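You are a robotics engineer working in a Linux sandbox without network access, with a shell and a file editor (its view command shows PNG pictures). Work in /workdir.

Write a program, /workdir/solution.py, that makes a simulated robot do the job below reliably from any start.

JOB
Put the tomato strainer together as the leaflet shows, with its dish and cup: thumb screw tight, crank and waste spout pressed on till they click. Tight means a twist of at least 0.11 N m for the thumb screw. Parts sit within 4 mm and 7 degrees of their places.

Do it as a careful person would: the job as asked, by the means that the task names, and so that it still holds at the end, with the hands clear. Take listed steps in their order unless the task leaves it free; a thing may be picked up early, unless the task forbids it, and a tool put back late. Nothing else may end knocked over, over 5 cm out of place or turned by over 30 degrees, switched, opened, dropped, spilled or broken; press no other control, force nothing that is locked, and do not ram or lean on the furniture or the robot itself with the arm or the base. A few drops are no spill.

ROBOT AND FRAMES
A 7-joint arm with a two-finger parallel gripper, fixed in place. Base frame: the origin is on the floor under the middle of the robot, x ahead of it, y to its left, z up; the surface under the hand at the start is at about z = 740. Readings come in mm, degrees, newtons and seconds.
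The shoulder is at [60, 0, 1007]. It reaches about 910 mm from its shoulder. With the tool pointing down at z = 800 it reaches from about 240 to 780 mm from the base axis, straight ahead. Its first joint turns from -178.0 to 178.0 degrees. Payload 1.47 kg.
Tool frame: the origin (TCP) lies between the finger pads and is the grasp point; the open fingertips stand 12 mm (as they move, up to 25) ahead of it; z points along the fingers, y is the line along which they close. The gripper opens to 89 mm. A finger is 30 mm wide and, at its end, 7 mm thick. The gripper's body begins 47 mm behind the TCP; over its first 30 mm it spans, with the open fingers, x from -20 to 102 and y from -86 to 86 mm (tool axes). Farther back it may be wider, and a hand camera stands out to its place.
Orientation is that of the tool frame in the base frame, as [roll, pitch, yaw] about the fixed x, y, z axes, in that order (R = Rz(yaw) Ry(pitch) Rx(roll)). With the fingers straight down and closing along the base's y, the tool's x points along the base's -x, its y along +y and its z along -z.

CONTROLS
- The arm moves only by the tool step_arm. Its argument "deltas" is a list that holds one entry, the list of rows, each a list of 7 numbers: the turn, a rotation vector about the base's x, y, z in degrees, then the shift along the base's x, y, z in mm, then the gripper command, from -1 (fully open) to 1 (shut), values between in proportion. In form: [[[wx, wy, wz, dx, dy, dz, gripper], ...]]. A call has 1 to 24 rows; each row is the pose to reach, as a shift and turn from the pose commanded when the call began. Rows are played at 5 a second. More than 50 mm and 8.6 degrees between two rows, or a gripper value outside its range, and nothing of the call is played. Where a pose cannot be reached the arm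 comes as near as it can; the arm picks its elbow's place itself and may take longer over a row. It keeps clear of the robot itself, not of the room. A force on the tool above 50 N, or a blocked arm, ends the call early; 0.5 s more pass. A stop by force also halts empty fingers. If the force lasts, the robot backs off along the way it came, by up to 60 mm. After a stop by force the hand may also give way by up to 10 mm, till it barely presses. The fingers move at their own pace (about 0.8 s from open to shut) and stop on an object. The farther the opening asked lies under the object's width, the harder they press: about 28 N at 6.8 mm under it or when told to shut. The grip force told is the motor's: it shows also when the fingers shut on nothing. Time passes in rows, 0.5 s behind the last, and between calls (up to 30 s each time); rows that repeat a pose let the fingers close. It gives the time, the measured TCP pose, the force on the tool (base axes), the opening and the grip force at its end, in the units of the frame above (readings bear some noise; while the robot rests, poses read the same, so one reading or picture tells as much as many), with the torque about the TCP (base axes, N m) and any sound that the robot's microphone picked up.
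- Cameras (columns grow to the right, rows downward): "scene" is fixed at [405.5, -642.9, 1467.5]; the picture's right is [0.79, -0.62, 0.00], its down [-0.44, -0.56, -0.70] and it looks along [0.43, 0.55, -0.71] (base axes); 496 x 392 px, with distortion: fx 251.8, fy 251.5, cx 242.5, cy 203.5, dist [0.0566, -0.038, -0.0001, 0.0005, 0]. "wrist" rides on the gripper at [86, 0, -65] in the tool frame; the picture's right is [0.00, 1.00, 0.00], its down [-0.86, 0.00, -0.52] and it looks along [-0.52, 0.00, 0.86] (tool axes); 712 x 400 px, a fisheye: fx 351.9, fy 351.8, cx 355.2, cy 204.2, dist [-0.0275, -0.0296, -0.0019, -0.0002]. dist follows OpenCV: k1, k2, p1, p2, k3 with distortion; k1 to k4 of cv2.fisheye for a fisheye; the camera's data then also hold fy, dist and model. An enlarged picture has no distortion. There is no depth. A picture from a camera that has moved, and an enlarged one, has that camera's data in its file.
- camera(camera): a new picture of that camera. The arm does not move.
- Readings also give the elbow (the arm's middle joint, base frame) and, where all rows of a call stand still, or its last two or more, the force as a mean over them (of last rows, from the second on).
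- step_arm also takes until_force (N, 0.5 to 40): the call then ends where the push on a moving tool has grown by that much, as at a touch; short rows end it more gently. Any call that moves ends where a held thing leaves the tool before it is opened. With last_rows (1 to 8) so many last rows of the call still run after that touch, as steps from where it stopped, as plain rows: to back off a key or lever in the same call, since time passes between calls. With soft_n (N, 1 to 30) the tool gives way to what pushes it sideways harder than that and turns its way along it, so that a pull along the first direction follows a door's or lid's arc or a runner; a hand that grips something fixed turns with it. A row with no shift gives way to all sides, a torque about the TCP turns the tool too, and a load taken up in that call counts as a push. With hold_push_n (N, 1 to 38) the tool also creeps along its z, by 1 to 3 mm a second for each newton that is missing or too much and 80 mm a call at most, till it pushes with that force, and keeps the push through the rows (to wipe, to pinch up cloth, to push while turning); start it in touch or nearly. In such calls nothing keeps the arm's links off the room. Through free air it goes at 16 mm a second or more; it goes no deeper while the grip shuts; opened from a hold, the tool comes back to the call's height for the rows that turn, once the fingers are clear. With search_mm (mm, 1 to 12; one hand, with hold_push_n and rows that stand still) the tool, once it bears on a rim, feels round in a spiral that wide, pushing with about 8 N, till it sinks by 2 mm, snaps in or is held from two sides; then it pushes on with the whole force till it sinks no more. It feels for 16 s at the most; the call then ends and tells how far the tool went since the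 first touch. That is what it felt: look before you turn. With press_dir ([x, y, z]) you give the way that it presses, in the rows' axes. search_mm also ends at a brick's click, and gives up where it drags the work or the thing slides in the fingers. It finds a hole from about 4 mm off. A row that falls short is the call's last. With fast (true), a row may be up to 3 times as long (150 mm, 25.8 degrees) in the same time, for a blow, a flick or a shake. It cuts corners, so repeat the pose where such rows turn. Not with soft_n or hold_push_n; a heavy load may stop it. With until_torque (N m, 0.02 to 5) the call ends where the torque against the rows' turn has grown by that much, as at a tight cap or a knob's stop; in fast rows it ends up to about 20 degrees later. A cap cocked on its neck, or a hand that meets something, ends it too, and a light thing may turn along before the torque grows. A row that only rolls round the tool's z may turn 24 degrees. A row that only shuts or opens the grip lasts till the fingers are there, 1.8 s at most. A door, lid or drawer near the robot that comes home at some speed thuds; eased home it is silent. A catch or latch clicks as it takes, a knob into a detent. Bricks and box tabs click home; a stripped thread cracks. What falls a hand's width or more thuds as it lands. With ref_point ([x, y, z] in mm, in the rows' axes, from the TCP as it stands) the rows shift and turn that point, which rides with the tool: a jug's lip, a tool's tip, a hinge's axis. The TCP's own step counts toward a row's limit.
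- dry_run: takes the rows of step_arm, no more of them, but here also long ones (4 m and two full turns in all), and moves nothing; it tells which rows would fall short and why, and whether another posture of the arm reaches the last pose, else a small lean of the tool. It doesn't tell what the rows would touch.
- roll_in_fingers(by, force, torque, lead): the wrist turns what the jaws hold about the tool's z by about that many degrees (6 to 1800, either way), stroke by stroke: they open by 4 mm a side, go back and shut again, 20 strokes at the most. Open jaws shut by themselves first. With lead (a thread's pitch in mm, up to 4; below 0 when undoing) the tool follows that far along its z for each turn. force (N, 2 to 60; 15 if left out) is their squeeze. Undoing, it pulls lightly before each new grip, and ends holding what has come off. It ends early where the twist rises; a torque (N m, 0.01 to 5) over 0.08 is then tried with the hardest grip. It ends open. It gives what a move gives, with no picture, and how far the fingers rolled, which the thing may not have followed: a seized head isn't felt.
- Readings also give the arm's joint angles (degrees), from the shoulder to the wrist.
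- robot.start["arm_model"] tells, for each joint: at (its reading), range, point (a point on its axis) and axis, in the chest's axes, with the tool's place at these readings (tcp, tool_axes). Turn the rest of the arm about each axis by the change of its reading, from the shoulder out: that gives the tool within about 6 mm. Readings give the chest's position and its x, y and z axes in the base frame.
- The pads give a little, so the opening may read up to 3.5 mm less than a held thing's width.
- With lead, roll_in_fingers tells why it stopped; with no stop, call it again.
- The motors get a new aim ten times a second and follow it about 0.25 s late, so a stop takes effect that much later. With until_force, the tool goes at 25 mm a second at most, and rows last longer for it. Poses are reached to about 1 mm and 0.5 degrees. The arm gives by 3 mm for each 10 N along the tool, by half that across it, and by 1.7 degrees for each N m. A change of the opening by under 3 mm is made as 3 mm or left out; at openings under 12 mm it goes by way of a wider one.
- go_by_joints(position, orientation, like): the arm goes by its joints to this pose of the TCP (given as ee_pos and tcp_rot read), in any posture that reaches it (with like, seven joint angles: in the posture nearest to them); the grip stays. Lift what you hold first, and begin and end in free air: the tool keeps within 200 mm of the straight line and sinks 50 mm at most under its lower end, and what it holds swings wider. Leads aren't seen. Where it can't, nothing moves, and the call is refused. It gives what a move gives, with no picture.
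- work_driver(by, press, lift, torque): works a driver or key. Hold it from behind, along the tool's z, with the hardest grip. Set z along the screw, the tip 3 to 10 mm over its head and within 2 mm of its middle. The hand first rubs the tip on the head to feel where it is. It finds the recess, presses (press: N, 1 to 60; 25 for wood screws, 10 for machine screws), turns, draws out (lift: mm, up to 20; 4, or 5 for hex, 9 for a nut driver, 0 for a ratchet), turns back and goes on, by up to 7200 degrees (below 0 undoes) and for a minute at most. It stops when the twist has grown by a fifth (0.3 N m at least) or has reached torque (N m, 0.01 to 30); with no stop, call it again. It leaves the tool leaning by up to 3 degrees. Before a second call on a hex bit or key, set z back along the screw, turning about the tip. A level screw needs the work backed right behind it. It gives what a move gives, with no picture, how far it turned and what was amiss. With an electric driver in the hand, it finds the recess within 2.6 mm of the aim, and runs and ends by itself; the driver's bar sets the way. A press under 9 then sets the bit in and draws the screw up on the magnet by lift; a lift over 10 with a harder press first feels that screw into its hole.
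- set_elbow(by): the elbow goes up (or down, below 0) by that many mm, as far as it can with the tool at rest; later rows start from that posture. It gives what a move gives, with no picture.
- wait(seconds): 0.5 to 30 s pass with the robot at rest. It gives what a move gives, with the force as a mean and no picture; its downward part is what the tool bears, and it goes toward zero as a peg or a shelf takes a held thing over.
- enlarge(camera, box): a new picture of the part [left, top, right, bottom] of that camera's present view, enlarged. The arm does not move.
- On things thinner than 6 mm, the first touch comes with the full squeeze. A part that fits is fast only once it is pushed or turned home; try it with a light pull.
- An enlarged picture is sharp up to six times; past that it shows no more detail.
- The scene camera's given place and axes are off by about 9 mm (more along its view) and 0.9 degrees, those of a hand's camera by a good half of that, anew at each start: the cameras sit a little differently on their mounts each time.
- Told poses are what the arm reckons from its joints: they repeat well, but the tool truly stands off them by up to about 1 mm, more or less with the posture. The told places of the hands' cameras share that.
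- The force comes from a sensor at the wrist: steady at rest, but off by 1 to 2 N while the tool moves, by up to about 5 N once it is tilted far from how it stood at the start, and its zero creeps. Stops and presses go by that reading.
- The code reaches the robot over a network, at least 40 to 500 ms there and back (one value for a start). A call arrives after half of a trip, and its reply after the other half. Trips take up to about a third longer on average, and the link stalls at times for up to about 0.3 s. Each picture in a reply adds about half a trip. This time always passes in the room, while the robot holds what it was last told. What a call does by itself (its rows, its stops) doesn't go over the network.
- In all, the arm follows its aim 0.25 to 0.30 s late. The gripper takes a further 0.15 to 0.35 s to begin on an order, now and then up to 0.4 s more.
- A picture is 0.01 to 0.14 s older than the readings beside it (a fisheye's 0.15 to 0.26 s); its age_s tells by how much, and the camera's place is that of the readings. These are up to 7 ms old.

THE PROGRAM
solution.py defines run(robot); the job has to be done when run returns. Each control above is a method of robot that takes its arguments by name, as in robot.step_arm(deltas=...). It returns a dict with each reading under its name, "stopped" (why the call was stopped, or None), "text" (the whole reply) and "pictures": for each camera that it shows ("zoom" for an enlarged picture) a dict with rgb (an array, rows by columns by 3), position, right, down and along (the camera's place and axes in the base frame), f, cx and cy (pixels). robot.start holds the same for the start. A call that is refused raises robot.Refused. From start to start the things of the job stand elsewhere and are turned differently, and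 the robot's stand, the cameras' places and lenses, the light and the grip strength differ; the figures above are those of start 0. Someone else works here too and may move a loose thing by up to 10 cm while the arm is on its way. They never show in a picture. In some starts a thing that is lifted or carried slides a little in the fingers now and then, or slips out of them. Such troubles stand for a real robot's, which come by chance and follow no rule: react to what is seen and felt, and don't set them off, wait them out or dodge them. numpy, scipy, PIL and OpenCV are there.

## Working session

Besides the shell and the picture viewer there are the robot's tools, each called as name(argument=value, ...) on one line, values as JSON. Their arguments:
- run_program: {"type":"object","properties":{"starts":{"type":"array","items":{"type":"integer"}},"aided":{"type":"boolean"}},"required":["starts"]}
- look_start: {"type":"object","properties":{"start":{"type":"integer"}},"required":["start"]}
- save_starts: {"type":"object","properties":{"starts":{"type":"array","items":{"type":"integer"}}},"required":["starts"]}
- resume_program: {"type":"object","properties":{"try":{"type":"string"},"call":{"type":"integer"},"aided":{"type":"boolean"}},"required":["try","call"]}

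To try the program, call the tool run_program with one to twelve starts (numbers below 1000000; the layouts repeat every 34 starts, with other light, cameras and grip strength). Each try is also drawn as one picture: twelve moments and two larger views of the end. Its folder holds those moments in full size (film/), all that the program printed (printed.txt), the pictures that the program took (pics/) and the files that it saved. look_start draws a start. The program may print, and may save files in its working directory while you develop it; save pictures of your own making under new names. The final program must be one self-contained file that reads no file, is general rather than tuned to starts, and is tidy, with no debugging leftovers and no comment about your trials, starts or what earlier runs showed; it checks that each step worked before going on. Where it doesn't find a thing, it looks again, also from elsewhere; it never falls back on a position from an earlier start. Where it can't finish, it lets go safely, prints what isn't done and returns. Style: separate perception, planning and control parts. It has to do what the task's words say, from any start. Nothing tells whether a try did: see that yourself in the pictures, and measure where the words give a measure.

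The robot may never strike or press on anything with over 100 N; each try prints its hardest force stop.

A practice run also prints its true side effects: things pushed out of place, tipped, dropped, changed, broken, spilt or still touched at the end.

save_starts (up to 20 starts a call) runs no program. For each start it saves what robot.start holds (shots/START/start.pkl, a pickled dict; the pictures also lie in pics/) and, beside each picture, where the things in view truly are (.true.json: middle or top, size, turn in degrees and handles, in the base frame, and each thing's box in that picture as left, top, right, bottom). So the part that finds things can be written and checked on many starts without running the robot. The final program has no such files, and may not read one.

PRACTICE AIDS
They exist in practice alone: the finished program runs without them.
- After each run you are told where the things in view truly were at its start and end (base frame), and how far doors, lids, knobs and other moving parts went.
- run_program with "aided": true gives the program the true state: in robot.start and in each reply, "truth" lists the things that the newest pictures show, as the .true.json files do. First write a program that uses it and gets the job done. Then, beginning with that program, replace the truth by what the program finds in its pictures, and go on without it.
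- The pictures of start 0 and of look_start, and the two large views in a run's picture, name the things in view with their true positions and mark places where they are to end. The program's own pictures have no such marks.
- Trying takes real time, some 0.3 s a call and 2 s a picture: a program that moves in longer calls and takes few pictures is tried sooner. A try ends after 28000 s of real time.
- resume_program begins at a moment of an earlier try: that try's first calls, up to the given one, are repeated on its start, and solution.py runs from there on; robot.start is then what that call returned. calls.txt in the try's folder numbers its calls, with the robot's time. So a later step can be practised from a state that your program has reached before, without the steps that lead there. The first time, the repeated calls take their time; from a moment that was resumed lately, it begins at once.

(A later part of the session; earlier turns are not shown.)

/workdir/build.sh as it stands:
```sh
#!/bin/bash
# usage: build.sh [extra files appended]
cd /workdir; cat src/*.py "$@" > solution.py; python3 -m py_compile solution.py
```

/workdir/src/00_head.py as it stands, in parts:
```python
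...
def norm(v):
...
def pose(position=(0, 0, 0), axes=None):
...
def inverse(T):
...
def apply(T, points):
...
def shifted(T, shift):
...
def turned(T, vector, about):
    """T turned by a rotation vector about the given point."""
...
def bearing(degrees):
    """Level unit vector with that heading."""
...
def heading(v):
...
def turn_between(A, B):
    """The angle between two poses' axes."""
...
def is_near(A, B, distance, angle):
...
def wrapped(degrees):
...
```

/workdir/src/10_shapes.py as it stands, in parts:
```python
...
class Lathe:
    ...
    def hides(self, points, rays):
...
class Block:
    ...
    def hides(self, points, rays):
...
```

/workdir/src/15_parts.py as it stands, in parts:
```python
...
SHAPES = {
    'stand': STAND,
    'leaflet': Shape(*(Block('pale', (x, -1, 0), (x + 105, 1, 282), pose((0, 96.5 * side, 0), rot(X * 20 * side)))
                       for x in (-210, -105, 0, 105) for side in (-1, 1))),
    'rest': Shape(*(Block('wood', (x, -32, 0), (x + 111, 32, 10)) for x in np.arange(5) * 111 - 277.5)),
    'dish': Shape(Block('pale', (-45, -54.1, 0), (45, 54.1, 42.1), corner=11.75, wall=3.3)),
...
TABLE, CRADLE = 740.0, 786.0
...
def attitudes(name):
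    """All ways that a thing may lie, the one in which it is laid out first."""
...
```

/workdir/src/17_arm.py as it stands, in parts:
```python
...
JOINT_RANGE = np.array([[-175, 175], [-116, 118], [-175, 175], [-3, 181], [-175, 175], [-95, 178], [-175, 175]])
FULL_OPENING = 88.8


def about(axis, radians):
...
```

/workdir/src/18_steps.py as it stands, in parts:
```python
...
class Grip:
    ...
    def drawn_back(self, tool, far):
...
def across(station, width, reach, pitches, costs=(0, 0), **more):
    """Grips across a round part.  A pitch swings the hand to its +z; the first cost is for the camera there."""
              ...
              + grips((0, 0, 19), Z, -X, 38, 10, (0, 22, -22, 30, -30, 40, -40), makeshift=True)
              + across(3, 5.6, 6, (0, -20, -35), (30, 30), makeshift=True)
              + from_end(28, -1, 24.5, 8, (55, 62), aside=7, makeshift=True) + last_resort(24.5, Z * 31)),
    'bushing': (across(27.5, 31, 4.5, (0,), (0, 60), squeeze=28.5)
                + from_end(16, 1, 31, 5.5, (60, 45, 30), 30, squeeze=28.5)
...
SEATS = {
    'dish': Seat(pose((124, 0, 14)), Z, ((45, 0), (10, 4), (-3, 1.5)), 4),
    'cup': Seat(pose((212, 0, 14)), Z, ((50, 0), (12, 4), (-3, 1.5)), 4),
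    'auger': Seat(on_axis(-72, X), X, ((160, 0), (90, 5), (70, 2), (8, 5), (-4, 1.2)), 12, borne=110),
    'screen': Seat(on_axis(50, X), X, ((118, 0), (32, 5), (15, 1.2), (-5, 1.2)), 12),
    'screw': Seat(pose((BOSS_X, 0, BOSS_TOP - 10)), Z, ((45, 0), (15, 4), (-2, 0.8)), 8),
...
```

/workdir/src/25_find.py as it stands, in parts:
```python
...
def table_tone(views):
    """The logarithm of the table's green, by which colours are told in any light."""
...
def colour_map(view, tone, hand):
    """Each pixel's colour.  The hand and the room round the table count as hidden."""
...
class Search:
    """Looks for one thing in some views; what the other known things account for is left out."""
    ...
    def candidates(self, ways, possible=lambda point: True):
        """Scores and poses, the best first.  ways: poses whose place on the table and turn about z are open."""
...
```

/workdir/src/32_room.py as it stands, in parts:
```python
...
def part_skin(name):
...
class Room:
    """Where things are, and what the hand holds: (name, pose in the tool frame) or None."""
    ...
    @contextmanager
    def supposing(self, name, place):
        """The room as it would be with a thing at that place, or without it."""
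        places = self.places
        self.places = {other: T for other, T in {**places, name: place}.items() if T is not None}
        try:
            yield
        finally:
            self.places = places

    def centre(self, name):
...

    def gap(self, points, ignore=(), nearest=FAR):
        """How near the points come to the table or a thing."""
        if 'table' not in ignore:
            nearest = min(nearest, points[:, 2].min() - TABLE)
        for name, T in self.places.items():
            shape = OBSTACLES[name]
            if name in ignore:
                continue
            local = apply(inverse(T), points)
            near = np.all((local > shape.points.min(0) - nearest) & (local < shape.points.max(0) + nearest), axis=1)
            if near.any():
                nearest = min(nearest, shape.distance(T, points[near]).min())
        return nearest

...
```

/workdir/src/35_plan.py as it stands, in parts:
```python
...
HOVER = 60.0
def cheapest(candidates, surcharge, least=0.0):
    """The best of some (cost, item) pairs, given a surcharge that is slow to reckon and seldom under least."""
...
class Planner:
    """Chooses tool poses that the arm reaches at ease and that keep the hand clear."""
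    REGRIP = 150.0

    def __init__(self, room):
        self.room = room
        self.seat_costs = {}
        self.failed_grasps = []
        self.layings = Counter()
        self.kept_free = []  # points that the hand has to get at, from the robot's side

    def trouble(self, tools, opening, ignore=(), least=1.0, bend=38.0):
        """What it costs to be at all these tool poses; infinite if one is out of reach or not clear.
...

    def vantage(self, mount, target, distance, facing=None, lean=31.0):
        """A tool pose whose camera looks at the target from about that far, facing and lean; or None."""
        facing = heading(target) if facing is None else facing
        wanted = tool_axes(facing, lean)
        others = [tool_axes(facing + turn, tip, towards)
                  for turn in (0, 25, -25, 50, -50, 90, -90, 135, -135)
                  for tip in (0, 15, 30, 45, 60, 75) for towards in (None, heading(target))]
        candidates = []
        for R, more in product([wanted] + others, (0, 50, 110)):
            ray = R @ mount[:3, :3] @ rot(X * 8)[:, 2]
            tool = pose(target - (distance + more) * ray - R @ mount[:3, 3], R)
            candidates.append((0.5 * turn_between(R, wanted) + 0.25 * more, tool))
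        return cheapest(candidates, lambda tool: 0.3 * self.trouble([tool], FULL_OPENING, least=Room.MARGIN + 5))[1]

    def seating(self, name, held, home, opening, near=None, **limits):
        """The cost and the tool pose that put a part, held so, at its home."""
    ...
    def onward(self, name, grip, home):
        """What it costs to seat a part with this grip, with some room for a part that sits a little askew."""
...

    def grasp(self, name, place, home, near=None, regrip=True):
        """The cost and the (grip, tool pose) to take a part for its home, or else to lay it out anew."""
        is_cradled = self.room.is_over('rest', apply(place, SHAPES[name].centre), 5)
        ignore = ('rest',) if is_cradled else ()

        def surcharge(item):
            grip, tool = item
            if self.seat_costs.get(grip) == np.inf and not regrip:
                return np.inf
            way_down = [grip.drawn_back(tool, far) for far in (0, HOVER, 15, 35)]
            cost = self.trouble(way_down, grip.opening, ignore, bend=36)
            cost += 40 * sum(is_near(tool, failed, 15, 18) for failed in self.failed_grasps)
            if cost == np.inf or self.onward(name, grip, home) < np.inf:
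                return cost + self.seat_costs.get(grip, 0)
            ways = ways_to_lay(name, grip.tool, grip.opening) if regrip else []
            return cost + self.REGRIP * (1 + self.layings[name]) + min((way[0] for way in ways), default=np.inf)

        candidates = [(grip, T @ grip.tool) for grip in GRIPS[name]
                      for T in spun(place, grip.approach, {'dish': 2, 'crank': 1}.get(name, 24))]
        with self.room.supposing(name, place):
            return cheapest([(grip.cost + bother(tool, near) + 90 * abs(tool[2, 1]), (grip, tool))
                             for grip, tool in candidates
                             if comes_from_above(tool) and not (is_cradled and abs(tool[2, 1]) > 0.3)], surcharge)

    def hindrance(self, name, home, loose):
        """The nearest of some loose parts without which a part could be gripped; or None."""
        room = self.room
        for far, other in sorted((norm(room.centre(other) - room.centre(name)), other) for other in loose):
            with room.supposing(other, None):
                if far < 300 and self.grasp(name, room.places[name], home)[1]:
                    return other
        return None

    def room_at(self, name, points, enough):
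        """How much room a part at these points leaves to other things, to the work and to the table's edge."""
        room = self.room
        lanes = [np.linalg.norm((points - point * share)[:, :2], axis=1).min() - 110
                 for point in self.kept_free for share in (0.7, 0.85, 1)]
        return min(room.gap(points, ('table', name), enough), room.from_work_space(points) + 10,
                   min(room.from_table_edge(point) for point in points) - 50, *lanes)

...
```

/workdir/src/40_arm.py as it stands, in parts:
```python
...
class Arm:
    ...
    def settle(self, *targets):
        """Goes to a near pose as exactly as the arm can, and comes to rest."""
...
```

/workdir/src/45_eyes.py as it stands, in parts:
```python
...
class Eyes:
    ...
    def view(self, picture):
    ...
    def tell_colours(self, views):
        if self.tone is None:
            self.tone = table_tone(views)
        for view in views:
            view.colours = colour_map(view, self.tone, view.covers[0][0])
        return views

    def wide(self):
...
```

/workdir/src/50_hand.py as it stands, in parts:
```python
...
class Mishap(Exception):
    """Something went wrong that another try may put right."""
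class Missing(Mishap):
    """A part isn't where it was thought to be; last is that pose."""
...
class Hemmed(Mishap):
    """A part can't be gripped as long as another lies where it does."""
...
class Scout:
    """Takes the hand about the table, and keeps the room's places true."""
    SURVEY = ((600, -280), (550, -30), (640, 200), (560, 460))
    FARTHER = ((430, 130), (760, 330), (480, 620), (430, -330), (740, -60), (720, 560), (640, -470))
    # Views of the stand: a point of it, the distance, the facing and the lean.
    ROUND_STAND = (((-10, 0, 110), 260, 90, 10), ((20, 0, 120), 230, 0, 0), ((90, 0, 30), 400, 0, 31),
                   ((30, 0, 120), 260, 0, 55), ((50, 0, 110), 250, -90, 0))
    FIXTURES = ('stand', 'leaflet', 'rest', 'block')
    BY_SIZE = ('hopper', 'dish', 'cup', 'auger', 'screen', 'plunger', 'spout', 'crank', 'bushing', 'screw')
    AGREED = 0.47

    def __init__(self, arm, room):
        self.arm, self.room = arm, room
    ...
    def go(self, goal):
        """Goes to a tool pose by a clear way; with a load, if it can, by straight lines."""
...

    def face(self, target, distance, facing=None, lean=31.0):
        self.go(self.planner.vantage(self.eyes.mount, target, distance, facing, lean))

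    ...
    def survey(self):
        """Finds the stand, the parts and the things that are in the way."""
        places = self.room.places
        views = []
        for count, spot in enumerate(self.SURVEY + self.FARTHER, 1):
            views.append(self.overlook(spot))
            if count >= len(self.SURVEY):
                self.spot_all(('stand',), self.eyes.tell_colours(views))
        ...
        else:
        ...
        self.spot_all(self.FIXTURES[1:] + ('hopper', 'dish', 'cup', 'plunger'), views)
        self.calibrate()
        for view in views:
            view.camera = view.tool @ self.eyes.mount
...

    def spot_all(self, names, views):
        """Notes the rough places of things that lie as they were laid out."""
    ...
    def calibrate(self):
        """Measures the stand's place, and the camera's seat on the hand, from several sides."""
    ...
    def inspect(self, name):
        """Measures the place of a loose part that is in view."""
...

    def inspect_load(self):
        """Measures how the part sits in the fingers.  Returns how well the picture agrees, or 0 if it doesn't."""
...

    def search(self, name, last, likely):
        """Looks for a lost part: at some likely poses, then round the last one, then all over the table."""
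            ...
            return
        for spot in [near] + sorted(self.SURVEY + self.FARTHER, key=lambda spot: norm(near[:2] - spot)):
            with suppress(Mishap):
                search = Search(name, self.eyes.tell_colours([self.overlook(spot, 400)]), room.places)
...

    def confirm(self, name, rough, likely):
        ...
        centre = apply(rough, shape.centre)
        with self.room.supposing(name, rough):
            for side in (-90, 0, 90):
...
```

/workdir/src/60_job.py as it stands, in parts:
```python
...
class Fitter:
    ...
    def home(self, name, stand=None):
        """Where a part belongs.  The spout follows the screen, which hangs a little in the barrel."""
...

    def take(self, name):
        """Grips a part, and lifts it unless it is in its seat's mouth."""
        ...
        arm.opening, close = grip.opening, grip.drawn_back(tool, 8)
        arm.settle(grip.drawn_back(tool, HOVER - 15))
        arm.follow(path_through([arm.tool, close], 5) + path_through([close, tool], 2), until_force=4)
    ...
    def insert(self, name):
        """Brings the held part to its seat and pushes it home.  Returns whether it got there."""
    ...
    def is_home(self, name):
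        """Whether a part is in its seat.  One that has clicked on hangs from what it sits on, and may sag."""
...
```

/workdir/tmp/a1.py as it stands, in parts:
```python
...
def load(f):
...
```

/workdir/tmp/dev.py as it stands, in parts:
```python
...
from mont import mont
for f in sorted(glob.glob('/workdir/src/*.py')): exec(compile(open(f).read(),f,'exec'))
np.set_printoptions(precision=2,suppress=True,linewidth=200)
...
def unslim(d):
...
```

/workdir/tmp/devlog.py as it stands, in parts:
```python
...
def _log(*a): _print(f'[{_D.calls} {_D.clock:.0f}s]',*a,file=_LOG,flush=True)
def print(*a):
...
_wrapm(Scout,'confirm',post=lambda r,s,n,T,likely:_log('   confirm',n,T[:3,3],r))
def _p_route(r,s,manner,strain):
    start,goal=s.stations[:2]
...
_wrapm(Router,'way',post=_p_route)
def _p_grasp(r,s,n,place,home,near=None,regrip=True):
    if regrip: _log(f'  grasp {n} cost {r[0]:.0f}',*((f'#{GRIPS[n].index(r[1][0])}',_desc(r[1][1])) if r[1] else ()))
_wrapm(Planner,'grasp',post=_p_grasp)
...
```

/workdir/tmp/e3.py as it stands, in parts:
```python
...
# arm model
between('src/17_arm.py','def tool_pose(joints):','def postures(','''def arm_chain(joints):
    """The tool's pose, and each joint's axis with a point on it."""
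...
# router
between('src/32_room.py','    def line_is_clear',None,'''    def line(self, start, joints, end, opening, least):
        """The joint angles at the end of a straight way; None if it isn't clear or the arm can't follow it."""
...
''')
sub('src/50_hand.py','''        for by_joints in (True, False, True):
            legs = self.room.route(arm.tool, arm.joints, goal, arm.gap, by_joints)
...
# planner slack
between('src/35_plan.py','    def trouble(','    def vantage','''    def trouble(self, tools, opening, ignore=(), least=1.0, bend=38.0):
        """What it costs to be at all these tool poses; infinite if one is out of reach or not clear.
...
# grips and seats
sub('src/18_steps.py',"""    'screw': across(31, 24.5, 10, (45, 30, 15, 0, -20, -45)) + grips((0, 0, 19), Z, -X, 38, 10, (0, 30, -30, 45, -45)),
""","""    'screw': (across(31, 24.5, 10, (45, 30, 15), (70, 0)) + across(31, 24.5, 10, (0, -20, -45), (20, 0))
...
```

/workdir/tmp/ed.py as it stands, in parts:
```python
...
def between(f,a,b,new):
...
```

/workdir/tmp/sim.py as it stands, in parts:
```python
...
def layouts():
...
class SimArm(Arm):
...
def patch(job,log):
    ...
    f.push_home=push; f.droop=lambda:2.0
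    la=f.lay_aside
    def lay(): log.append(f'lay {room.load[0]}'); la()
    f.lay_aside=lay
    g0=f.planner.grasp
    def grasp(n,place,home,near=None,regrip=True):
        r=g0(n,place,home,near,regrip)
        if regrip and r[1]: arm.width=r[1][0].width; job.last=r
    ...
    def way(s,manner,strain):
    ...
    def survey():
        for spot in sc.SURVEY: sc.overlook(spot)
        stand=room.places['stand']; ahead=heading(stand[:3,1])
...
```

```bash
cd /workdir/tmp; export OMP_NUM_THREADS=1; cat > t2.py <<'E'
from dev import *
fs=sorted(glob.glob('/workdir/runs/04[68]_*/d*_survey.pkl'))[int(sys.argv[1])::2]
for f in fs:
    vs,P,_=pickle.load(open(f,'rb')); out=[]
    for d in vs:
        d=dict(d,gap=88.8); v=unslim(d); tone=table_tone([v]); v.colours=colour_map(v,tone,v.covers[0][0])
        c=Search('stand',[v],{}).candidates(attitudes('stand')[:1])
        out.append('none' if not c else f"{c[0][0]:.2f}/{norm((c[0][1]-P['stand'])[:3,3]):3.0f}/{turn_between(c[0][1],P['stand']):3.0f}")
    print(f.split('/')[3],P['stand'][:2,3].round(),out,flush=True)
E
python3 t2.py 0 > a.txt & python3 t2.py 1 > b.txt; wait; cat a.txt b.txt
```

```text
046_start103 [670. 170.] ['0.91/  3/  0', '0.90/  3/  1', '0.93/  1/  0', '0.89/  3/  0']
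046_start106 [620. 220.] ['0.91/  3/  0', '0.91/  3/  0', '0.92/  1/  0', '0.87/  2/  1']
046_start109 [670. 120.] ['0.92/  4/  0', '0.92/  6/  0', '0.92/  1/  1', '0.86/  5/  0']
046_start112 [571. 120.] ['0.90/  3/  0', '0.92/  1/  0', '0.91/  0/  0', '0.83/  3/  0']
046_start116 [570.  69.] ['0.91/  2/  0', '0.92/  1/  0', '0.91/  1/  0', '0.84/  4/  0']
046_start119 [670. 221.] ['0.91/  4/  0', '0.89/  6/  0', '0.92/  2/  0', '0.88/  2/  0']
048_start20 [669. 220.] ['0.92/  5/  0', '0.89/  5/  0', '0.92/  1/  0', '0.83/  2/  1']
048_start22 [619. 270.] ['0.91/  5/  0', '0.91/  2/  0', '0.92/  1/  0', '0.92/  2/  0']
048_start24 [620. 170.] ['0.91/  3/  0', '0.91/  3/  0', '0.91/  0/  0', '0.41/200/180']
048_start26 [569. 169.] ['0.91/  4/  0', '0.91/  3/  1', '0.92/  1/  0', '0.36/  3/ 19']
048_start28 [570. 220.] ['0.90/  4/  0', '0.90/  1/  0', '0.92/  1/  0', '0.84/  2/  0']
048_start30 [ 630. -176.] ['0.91/  1/  0', '0.91/  4/  0', '0.86/  4/  1', '0.82/ 10/  3']
046_start104 [620. 220.] ['0.92/  3/  0', '0.92/  3/  0', '0.92/  0/  0', '0.90/  2/  0']
046_start108 [619. 120.] ['0.91/  3/  0', '0.91/  2/  0', '0.91/  0/  0', '0.85/  4/  0']
046_start111 [570. 220.] ['0.92/  3/  0', '0.92/  1/  0', '0.90/  0/  0', '0.89/  1/  0']
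046_start113 [670. 120.] ['0.91/  3/  0', '0.91/  3/  1', '0.92/  1/  1', '0.85/  3/  0']
046_start117 [571. 220.] ['0.91/  4/  0', '0.92/  2/  0', '0.92/  1/  0', '0.89/  2/  0']
046_start120 [570. 270.] ['0.90/  5/  0', '0.91/  2/  0', '0.92/  1/  0', '0.88/  2/  1']
048_start21 [570. 220.] ['0.91/  3/  0', '0.91/  1/  0', '0.91/  0/  0', '0.87/  2/  0']
048_start23 [570. 269.] ['0.91/  4/  0', '0.91/  2/  0', '0.92/  1/  0', '0.90/  1/  0']
048_start25 [620. 270.] ['0.91/  4/  0', '0.90/  3/  0', '0.92/  1/  0', '0.90/  2/  0']
048_start27 [670. 220.] ['0.92/  5/  0', '0.90/  5/  0', '0.92/  1/  0', '0.89/  3/  0']
048_start29 [570. 169.] ['0.92/  4/  0', '0.92/  3/  0', '0.91/  1/  0', '0.79/  3/  0']
048_start31 [621. 118.] ['0.90/  4/  0', '0.91/  3/  0', '0.91/  1/  0', '0.84/  3/  0']
```

```bash
cd /workdir; cat tmp/ed.py; grep -n "supposing" src/*.py tmp/devlog.py tmp/sim.py tmp/drop.py; python3 - <<'E'
import sys; sys.path.insert(0,'/workdir/tmp')
import re
def sub(f,a,b):
    p='/workdir/src/'+f; s=open(p).read(); assert s.count(a)==1,(f,a,s.count(a)); open(p,'w').write(s.replace(a,b))
# hand model
sub('17_arm.py',"FULL_OPENING = 88.8\n","FULL_OPENING = 88.8\nEYE = np.array([86.0, 0.0, -65.0])  # roughly where the camera is in the tool frame\n")
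# grips
sub('18_steps.py',"""              + across(3, 5.6, 6, (0, -20, -35), (30, 30), makeshift=True)
""","""              + across(3, 5.6, 6, (0, -20, -35), (30, 30), makeshift=True)
              + [grip for z in (20, 31, 42) for grip in across(z, 24.5, 9, (0, 7, -7), (60, 60), makeshift=True)]
""")
# room
sub('32_room.py','''    def supposing(self, name, place):
        """The room as it would be with a thing at that place, or without it."""
        places = self.places
        self.places = {other: T for other, T in {**places, name: place}.items() if T is not None}
''','''    def supposing(self, changes):
        """The room as it would be with some things at other places, or at none."""
        places = self.places
        self.places = {name: T for name, T in {**places, **changes}.items() if T is not None}
''')
sub('32_room.py','''    def gap(self, points''','''    def hidden_share(self, name, tool):
        """How much of a part the things round it hide from the hand's camera."""
        points = apply(self.places[name], part_skin(name)[::len(part_skin(name)) // 40 + 1])
        hidden = np.zeros(len(points), bool)
        for other, T in self.places.items():
            if other != name and norm(self.centre(other) - self.centre(name)) < SHAPES[other].radius + 200:
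                hidden |= SHAPES[other].hides(T, points, apply(tool, EYE))
        return hidden.mean()

    def gap(self, points''')
# planner
sub('35_plan.py','''    def vantage(self, mount, target, distance, facing=None, lean=31.0):
        """A tool pose whose camera looks at the target from about that far, facing and lean; or None."""
''','''    def vantage(self, mount, target, distance, facing=None, lean=31.0, name=None):
        """A tool pose whose camera looks at the target from about that far, facing and lean; or None.

        name: a part that is to be in plain view.
        """
''')
sub('35_plan.py','''        return cheapest(candidates, lambda tool: 0.3 * self.trouble([tool], FULL_OPENING, least=Room.MARGIN + 5))[1]
''','''        return cheapest(candidates, lambda tool: 0.3 * self.trouble([tool], FULL_OPENING, least=Room.MARGIN + 5)
                        + (200 * self.room.hidden_share(name, tool) if name else 0))[1]
''')
sub('35_plan.py','''            cost += 40 * sum(is_near(tool, failed, 15, 18) for failed in self.failed_grasps)
            if cost == np.inf or self.onward(name, grip, home) < np.inf:
                return cost + self.seat_costs.get(grip, 0)
''','''            if cost == np.inf:
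                return cost
            cost += 40 * sum(is_near(tool, failed, 15, 18) for failed in self.failed_grasps)
            cost += 40 * (self.room.hidden_share(name, way_down[1]) > self.TOO_HIDDEN)
            if self.onward(name, grip, home) < np.inf:
                return cost + self.seat_costs[grip]
''')
sub('35_plan.py',"    REGRIP = 150.0\n","    REGRIP, TOO_HIDDEN = 150.0, 0.6\n")
sub('35_plan.py',"with self.room.supposing(name, place):","with self.room.supposing({name: place}):")
s=open('/workdir/src/35_plan.py').read()
a=s.index("    def hindrance("); b=s.index("    def room_at(")
s=s[:a]+'''    def hindrance(self, name, home, loose):
        """The nearest of those loose parts that have to go before a part can be gripped; or None."""
        def is_free_without(others):
            with self.room.supposing(dict.fromkeys(others)):
                return self.grasp(name, self.room.places[name], home)[1] is not None

        distances = {other: norm(self.room.centre(other) - self.room.centre(name)) for other in loose}
        others = sorted((other for other in loose if distances[other] < 300), key=distances.get)
        if not others or not is_free_without(others):
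            return None
        for other in others[::-1]:
            if len(others) > 1 and is_free_without(set(others) - {other}):
                others.remove(other)
        return others[0]

'''+s[b:]
open('/workdir/src/35_plan.py','w').write(s)
# eyes
sub('45_eyes.py','''        if self.tone is None:
            self.tone = table_tone(views)
''','')
# scout
sub('50_hand.py','''    SURVEY = ((600, -280), (550, -30), (640, 200), (560, 460))
    FARTHER = ((430, 130), (760, 330), (480, 620), (430, -330), (740, -60), (720, 560), (640, -470))
''','''    # Spots to look down at, in the stand's frame: those that show the whole table, and more for a search.
    SURVEY = ((480, -40, 0), (240, -80, 0), (10, 20, 0), (-250, -50, 0))
    FARTHER = ((90, -190, 0), (-110, 140, 0), (-400, -140, 0), (550, -190, 0), (280, 120, 0), (-340, 100, 0),
               (670, 20, 0))
''')
s=open('/workdir/src/50_hand.py').read()
a=s.index("    def face("); b=s.index("        self.calibrate()\n")
s=s[:a]+'''    def face(self, target, distance, facing=None, lean=31.0, name=None):
        self.go(self.planner.vantage(self.eyes.mount, target, distance, facing, lean, name))

    def overlook(self, spot, distance=460):
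        ahead = heading(self.room.places['stand'][:3, 1] if 'stand' in self.room.places else spot)
        self.face(np.array([*spot[:2], TABLE]), distance, facing=ahead + wrapped(heading(spot) - ahead) / 3)
        return self.eyes.wide()

    def find_stand(self):
        """The stand's rough place, from a look round."""
        for turn, far in ((0, 600), (-40, 600), (40, 600), (-80, 600), (80, 600), (20, 480), (-20, 480), (0, 720)):
            views = [self.overlook(far * bearing(turn))]
            self.eyes.tone = table_tone(views)
            found = Search('stand', self.eyes.tell_colours(views), {}).candidates(attitudes('stand'))
            if found and found[0][0] > 0.62:
                return found[0][1]
        raise Mishap('the strainer\\'s stand is not to be seen')

    def survey(self):
        """Finds the stand, the parts and the things that are in the way."""
        self.room.places['stand'] = self.find_stand()
        views = [self.overlook(spot) for spot in apply(self.room.places['stand'], self.SURVEY)]
        self.eyes.tone = table_tone(views)
        self.spot_all(self.FIXTURES + ('hopper', 'dish', 'cup', 'plunger'), self.eyes.tell_colours(views))
'''+s[b:]
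open('/workdir/src/50_hand.py','w').write(s)
sub('50_hand.py','''        for spot in [near] + sorted(self.SURVEY + self.FARTHER, key=lambda spot: norm(near[:2] - spot)):
''','''        spots = apply(room.places['stand'], self.SURVEY + self.FARTHER)
        for spot in [near] + sorted(spots, key=lambda spot: norm(near - spot)):
''')
sub('50_hand.py',"with self.room.supposing(name, rough):","with self.room.supposing({name: rough}):")
sub('50_hand.py','''    def inspect_load(self):''','''    def inspect_from(self, tool, name):
        """Measures a loose part from a tool pose, or from another if it is hidden from there."""
        if self.room.hidden_share(name, tool) > Planner.TOO_HIDDEN:
            self.face(self.room.centre(name), 150 + 1.3 * SHAPES[name].radius, lean=0, name=name)
        else:
            self.go(tool)
        self.inspect(name)

    def inspect_load(self):''')
# take
s=open('/workdir/src/60_job.py').read()
a=s.index("    def take("); b=s.index("        arm.settle(grip.drawn_back(tool, HOVER - 15))")
s=s[:a]+'''    def choose_grip(self, name):
        """Looks at a part closely till the grip planned for it stays the same.  Returns that and its tool pose."""
        places, planner, tool = self.room.places, self.planner, None
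        planner.seat_costs.clear()
        for _ in range(4):
            previous = tool
            _, plan = planner.grasp(name, places[name], self.home(name), near=previous)
            if plan is None:
                loose = [other for other in places if other in SEATS and other != name and not self.is_home(other)]
                other = planner.hindrance(name, self.home(name), loose)
                raise Hemmed(name, other) if other else Missing(f'there is no way to grip the {name}', places[name])
            grip, tool = plan
            if previous is not None and is_near(tool, previous, 20, 20):
                break
            self.arm.opening = grip.opening
            planner.failed_grasps.append(tool)  # it stays on that list if the look fails
            self.scout.inspect_from(grip.drawn_back(tool, HOVER), name)
            planner.failed_grasps.pop()
        return grip, tool

    def take(self, name):
        """Grips a part, and lifts it unless it is in its seat's mouth."""
        arm, room = self.arm, self.room
        grip, tool = self.choose_grip(name)
        arm.opening, close = grip.opening, grip.drawn_back(tool, 8)
        if not is_near(arm.tool, grip.drawn_back(tool, HOVER), 42, 22):
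            self.scout.go(grip.drawn_back(tool, HOVER))
'''+s[b:]
open('/workdir/src/60_job.py','w').write(s)
E
sed -i "s/        for spot in sc.SURVEY: sc.overlook(spot)/        sc.overlook((600,0))\n        for spot in apply(room.places['stand'],sc.SURVEY): sc.overlook(spot)/" tmp/sim.py
./build.sh; cd tmp; OMP_NUM_THREADS=1 python3 s22.py 2>&1 | head -22
```

```text
def _p(f): return '/workdir/'+('src/' if f[0].isdigit() else '')+f+('' if '.' in f else '.py')
def sub(f,a,b):
    f=_p(f); s=open(f).read(); assert s.count(a)==1,(f,a[:60],s.count(a)); open(f,'w').write(s.replace(a,b))
def between(f,a,b,new):
    f=_p(f); s=open(f).read(); i=s.index(a); j=s.index(b,i+1) if b else len(s); open(f,'w').write(s[:i]+new+s[j:])
src/32_room.py:32:    def supposing(self, name, place):
src/35_plan.py:155:        with self.room.supposing(name, place):
src/35_plan.py:164:            with room.supposing(other, None):
src/50_hand.py:198:        with self.room.supposing(name, rough):
22 screw in stand [[-63.  26.  13.]
 [-92.  35.  13.]]
   as laid out 232 (104, '[658. 372. 768.] lean 0>28 face 73')
   with auger 232 (104, '[658. 372. 768.] lean 0>28 face 73')
   without plunger 232 (104, '[658. 372. 768.] lean 0>28 face 73')
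   without hopper 230 (104, '[658. 372. 768.] lean 0>28 face 73')
   without crank 232 (104, '[658. 372. 768.] lean 0>28 face 73')
   without plunger,hopper 230 (104, '[658. 372. 768.] lean 0>28 face 73')
   without plunger,crank 232 (104, '[658. 372. 768.] lean 0>28 face 73')
   without hopper,crank 230 (104, '[658. 372. 768.] lean 0>28 face 73')
   without plunger,hopper,crank 230 (104, '[658. 372. 768.] lean 0>28 face 73')
20 screw in stand [[-350. -208.   11.]
 [-323. -223.   11.]]
   as laid out None None
   with auger None None
   without plunger None None
   without hopper None None
   without crank None None
   without plunger,hopper None None
   without plunger,crank None None
   without hopper,crank None None
   without plunger,hopper,crank None None
```

```bash
cd /workdir/tmp; export OMP_NUM_THREADS=1; cat > mc2.py <<'E'
from sim import *
L=layouts(); keys=sorted(L); name=sys.argv[1]; exec(os.environ.get('PRE',''))
rng=np.random.default_rng(int(sys.argv[3])); n=int(sys.argv[2]); bad=0; t=time.time()
while n:
    s=keys[rng.integers(len(keys))]; room=Room(); room.places={k:v.copy() for k,v in L[s][0].items() if k in('stand','block','rest','leaflet')}; st=room.places['stand']
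    T=turned(attitudes(name)[0],Z*rng.uniform(0,360),(0,0,0)); c=apply(st,(rng.uniform(-400,-200),rng.uniform(-250,-90),0)); T=shifted(T,(c-apply(T,SHAPES[name].centre))*(1,1,0))
    g=room.gap(apply(T,part_skin(name)),('table',))
    if not 3<g<14: continue
    n-=1; room.places[name]=T
    if Planner(room).grasp(name,T,st@SEATS[name].home)[1] is None:
        bad+=1; print('L',s,apply(inverse(st),room.centre(name))[:2].round(),'dir',round(heading((inverse(st)@T)[:3,2])),'gap',round(g,1),flush=True)
print('BAD',bad,f'{time.time()-t:.0f}s')
E
python3 mc2.py screw 70 1 > a.txt &
PRE='GRIPS["screw"]+=[g for st,tw in ((31,25),(31,-25),(39,25),(39,-25)) for g in grips(Z*st, rot(X*tw)@Y,-X,28,9,(0,7,-7),(80,80),makeshift=True)]' python3 mc2.py screw 70 1 > b.txt; wait; cat a.txt b.txt
```

```text
L 6 [-375. -175.] dir 119 gap 5.5
L 17 [-327. -214.] dir -153 gap 4.5
BAD 2 50s
L 6 [-375. -175.] dir 119 gap 5.5
L 17 [-327. -214.] dir -153 gap 4.5
BAD 2 55s
```

```bash
cd /workdir/tmp; python3 - <<'E'
from ed import *
sub('35_plan','''    def grasp(self, name, place, home, near=None, regrip=True):''','''    def grasp(self, name, place, home, near=None, regrip=True, least=1.0):''')
sub('35_plan','''self.trouble(way_down, grip.opening, ignore, bend=36)''','''self.trouble(way_down, grip.opening, ignore, least, bend=36)''')
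between('60_job',"    def choose_grip(","    def take(",'''    def plan_grasp(self, name, near):
        """A grip and its tool pose.  Only where no loose part is to blame may the hand graze what is round it."""
        places, home = self.room.places, self.home(name)
        _, plan = self.planner.grasp(name, places[name], home, near)
        if plan is None:
            loose = [other for other in places if other in SEATS and other != name and not self.is_home(other)]
            other = self.planner.hindrance(name, home, loose)
            if other:
                raise Hemmed(name, other)
            _, plan = self.planner.grasp(name, places[name], home, near, least=-1.5)
        if plan is None:
            raise Missing(f'there is no way to grip the {name}', places[name])
        return plan

    def choose_grasp(self, name):
        """Looks at a part closely till the grasp planned for it stays the same."""
        self.planner.seat_costs.clear()
        tool = None
        for _ in range(4):
            previous = tool
            grip, tool = self.plan_grasp(name, previous)
            if previous is not None and is_near(tool, previous, 20, 20):
                break
            self.arm.opening = grip.opening
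            self.planner.failed_grasps.append(tool)  # it stays on that list if the look fails
            self.scout.inspect_from(grip.drawn_back(tool, HOVER), name)
            self.planner.failed_grasps.pop()
        return grip, tool

''')
sub('60_job','self.choose_grip(name)','self.choose_grasp(name)')
sub('tmp/devlog.py','def _p_grasp(r,s,n,place,home,near=None,regrip=True):','def _p_grasp(r,s,n,place,home,near=None,regrip=True,**k):')
sub('tmp/devlog.py',"_log(f'  grasp {n} cost {r[0]:.0f}',","_log(f'  grasp {n} cost {r[0]:.0f}',k or '',")
sub('tmp/sim.py','''    def grasp(n,place,home,near=None,regrip=True):
        r=g0(n,place,home,near,regrip)''','''    def grasp(n,place,home,near=None,regrip=True,**k):
        r=g0(n,place,home,near,regrip,**k)
        if k: log.append(f'tight {n} {r[1] is not None}')''')
sub('tmp/sim.py',"    la=f.lay_aside\n","""    i0=sc.inspect_from
    def insp(tool,n):
        h=room.hidden_share(n,tool); i0(tool,n)
        if h>0.3: log.append(f'hidden {n} {h:.2f} -> {room.hidden_share(n,arm.tool):.2f}')
    sc.inspect_from=insp
    la=f.lay_aside
""")
E
sed -i "s/^def _p_route/_wrapm(Scout,'inspect_from',pre=lambda s,T,n:s.room.hidden_share(n,T)>0.25 and _log(f'   hidden {n} {s.room.hidden_share(n,T):.2f}'))\ndef _p_route/" devlog.py
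export OMP_NUM_THREADS=1; sed -i "s/Planner(room).grasp(name,T,st@SEATS\[name\].home)\[1\] is None:/Planner(room).grasp(name,T,st@SEATS[name].home,least=-1.5)[1] is None:/" mc2.py
python3 mc2.py screw 70 1 > a.txt & timeout 560 python3 sim.py plain 20 22 27 30 21 23 > b.txt; wait; cat a.txt b.txt
```

```text
L 17 [-327. -214.] dir -153 gap 4.5
BAD 1 56s
seed 20 layout 20 done 10 36s route 12s {}
     tight screw True
     lay screw
     lay hopper
seed 22 layout 22 done 10 80s route 56s {'nocurve': 1, 'noline': 2}
     lay screw
     lay plunger
seed 27 layout 27 done 10 40s route 12s {}
     lay screw
     lay plunger
     lay hopper
seed 30 layout 30 done 5 13s route 5s {}
     Trouble with the cup: the arm was stopped on its way: unreachable.
     lay hopper
     STOP LOST bushing
     unreachable [ 431. -278.  874.] lean 32>-45 face -45
seed 21 layout 21 done 10 21s route 10s {}
seed 23 layout 23 done 10 39s route 15s {}
     lay screw
     lay plunger
```

```bash
cd /workdir; cp -r src src_bak32; ./build.sh tmp/devlog.py; cat tmp/score.py | head -40
```

```text
# python3 tmp/score.py 044  -> one line per start from the dev logs
import glob,re,sys
for f in sorted(glob.glob(f'/workdir/runs/{sys.argv[1]}_start*/log.txt')):
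    L=open(f).read().splitlines()
    tr=[l.split('PRINT ')[1][:70] for l in L if 'PRINT' in l and 'in its place' not in l]
    lev=[l.split('levelled')[1].strip() for l in L if 'levelled' in l]
    ns=sum('seated spout' in l for l in L)
    pf=[re.search(r'push (\w+)',l).group(1) for l in L if re.search(r'push \w+ False',l)]
    odd=[l[:110] for l in L if 'SWING off' in l or 'REFUSED' in l or 'blocked' in l or 'above' in l or 'thud' in l or 'crack' in l or 'pop' in l]
    print(f.split('/')[-2],L[-1].split(']')[0],'failed pushes',pf,'lays',sum(' laying ' in l for l in L),'spout',ns,lev,tr)
    for o in odd[:4]: print('     ',o)
```

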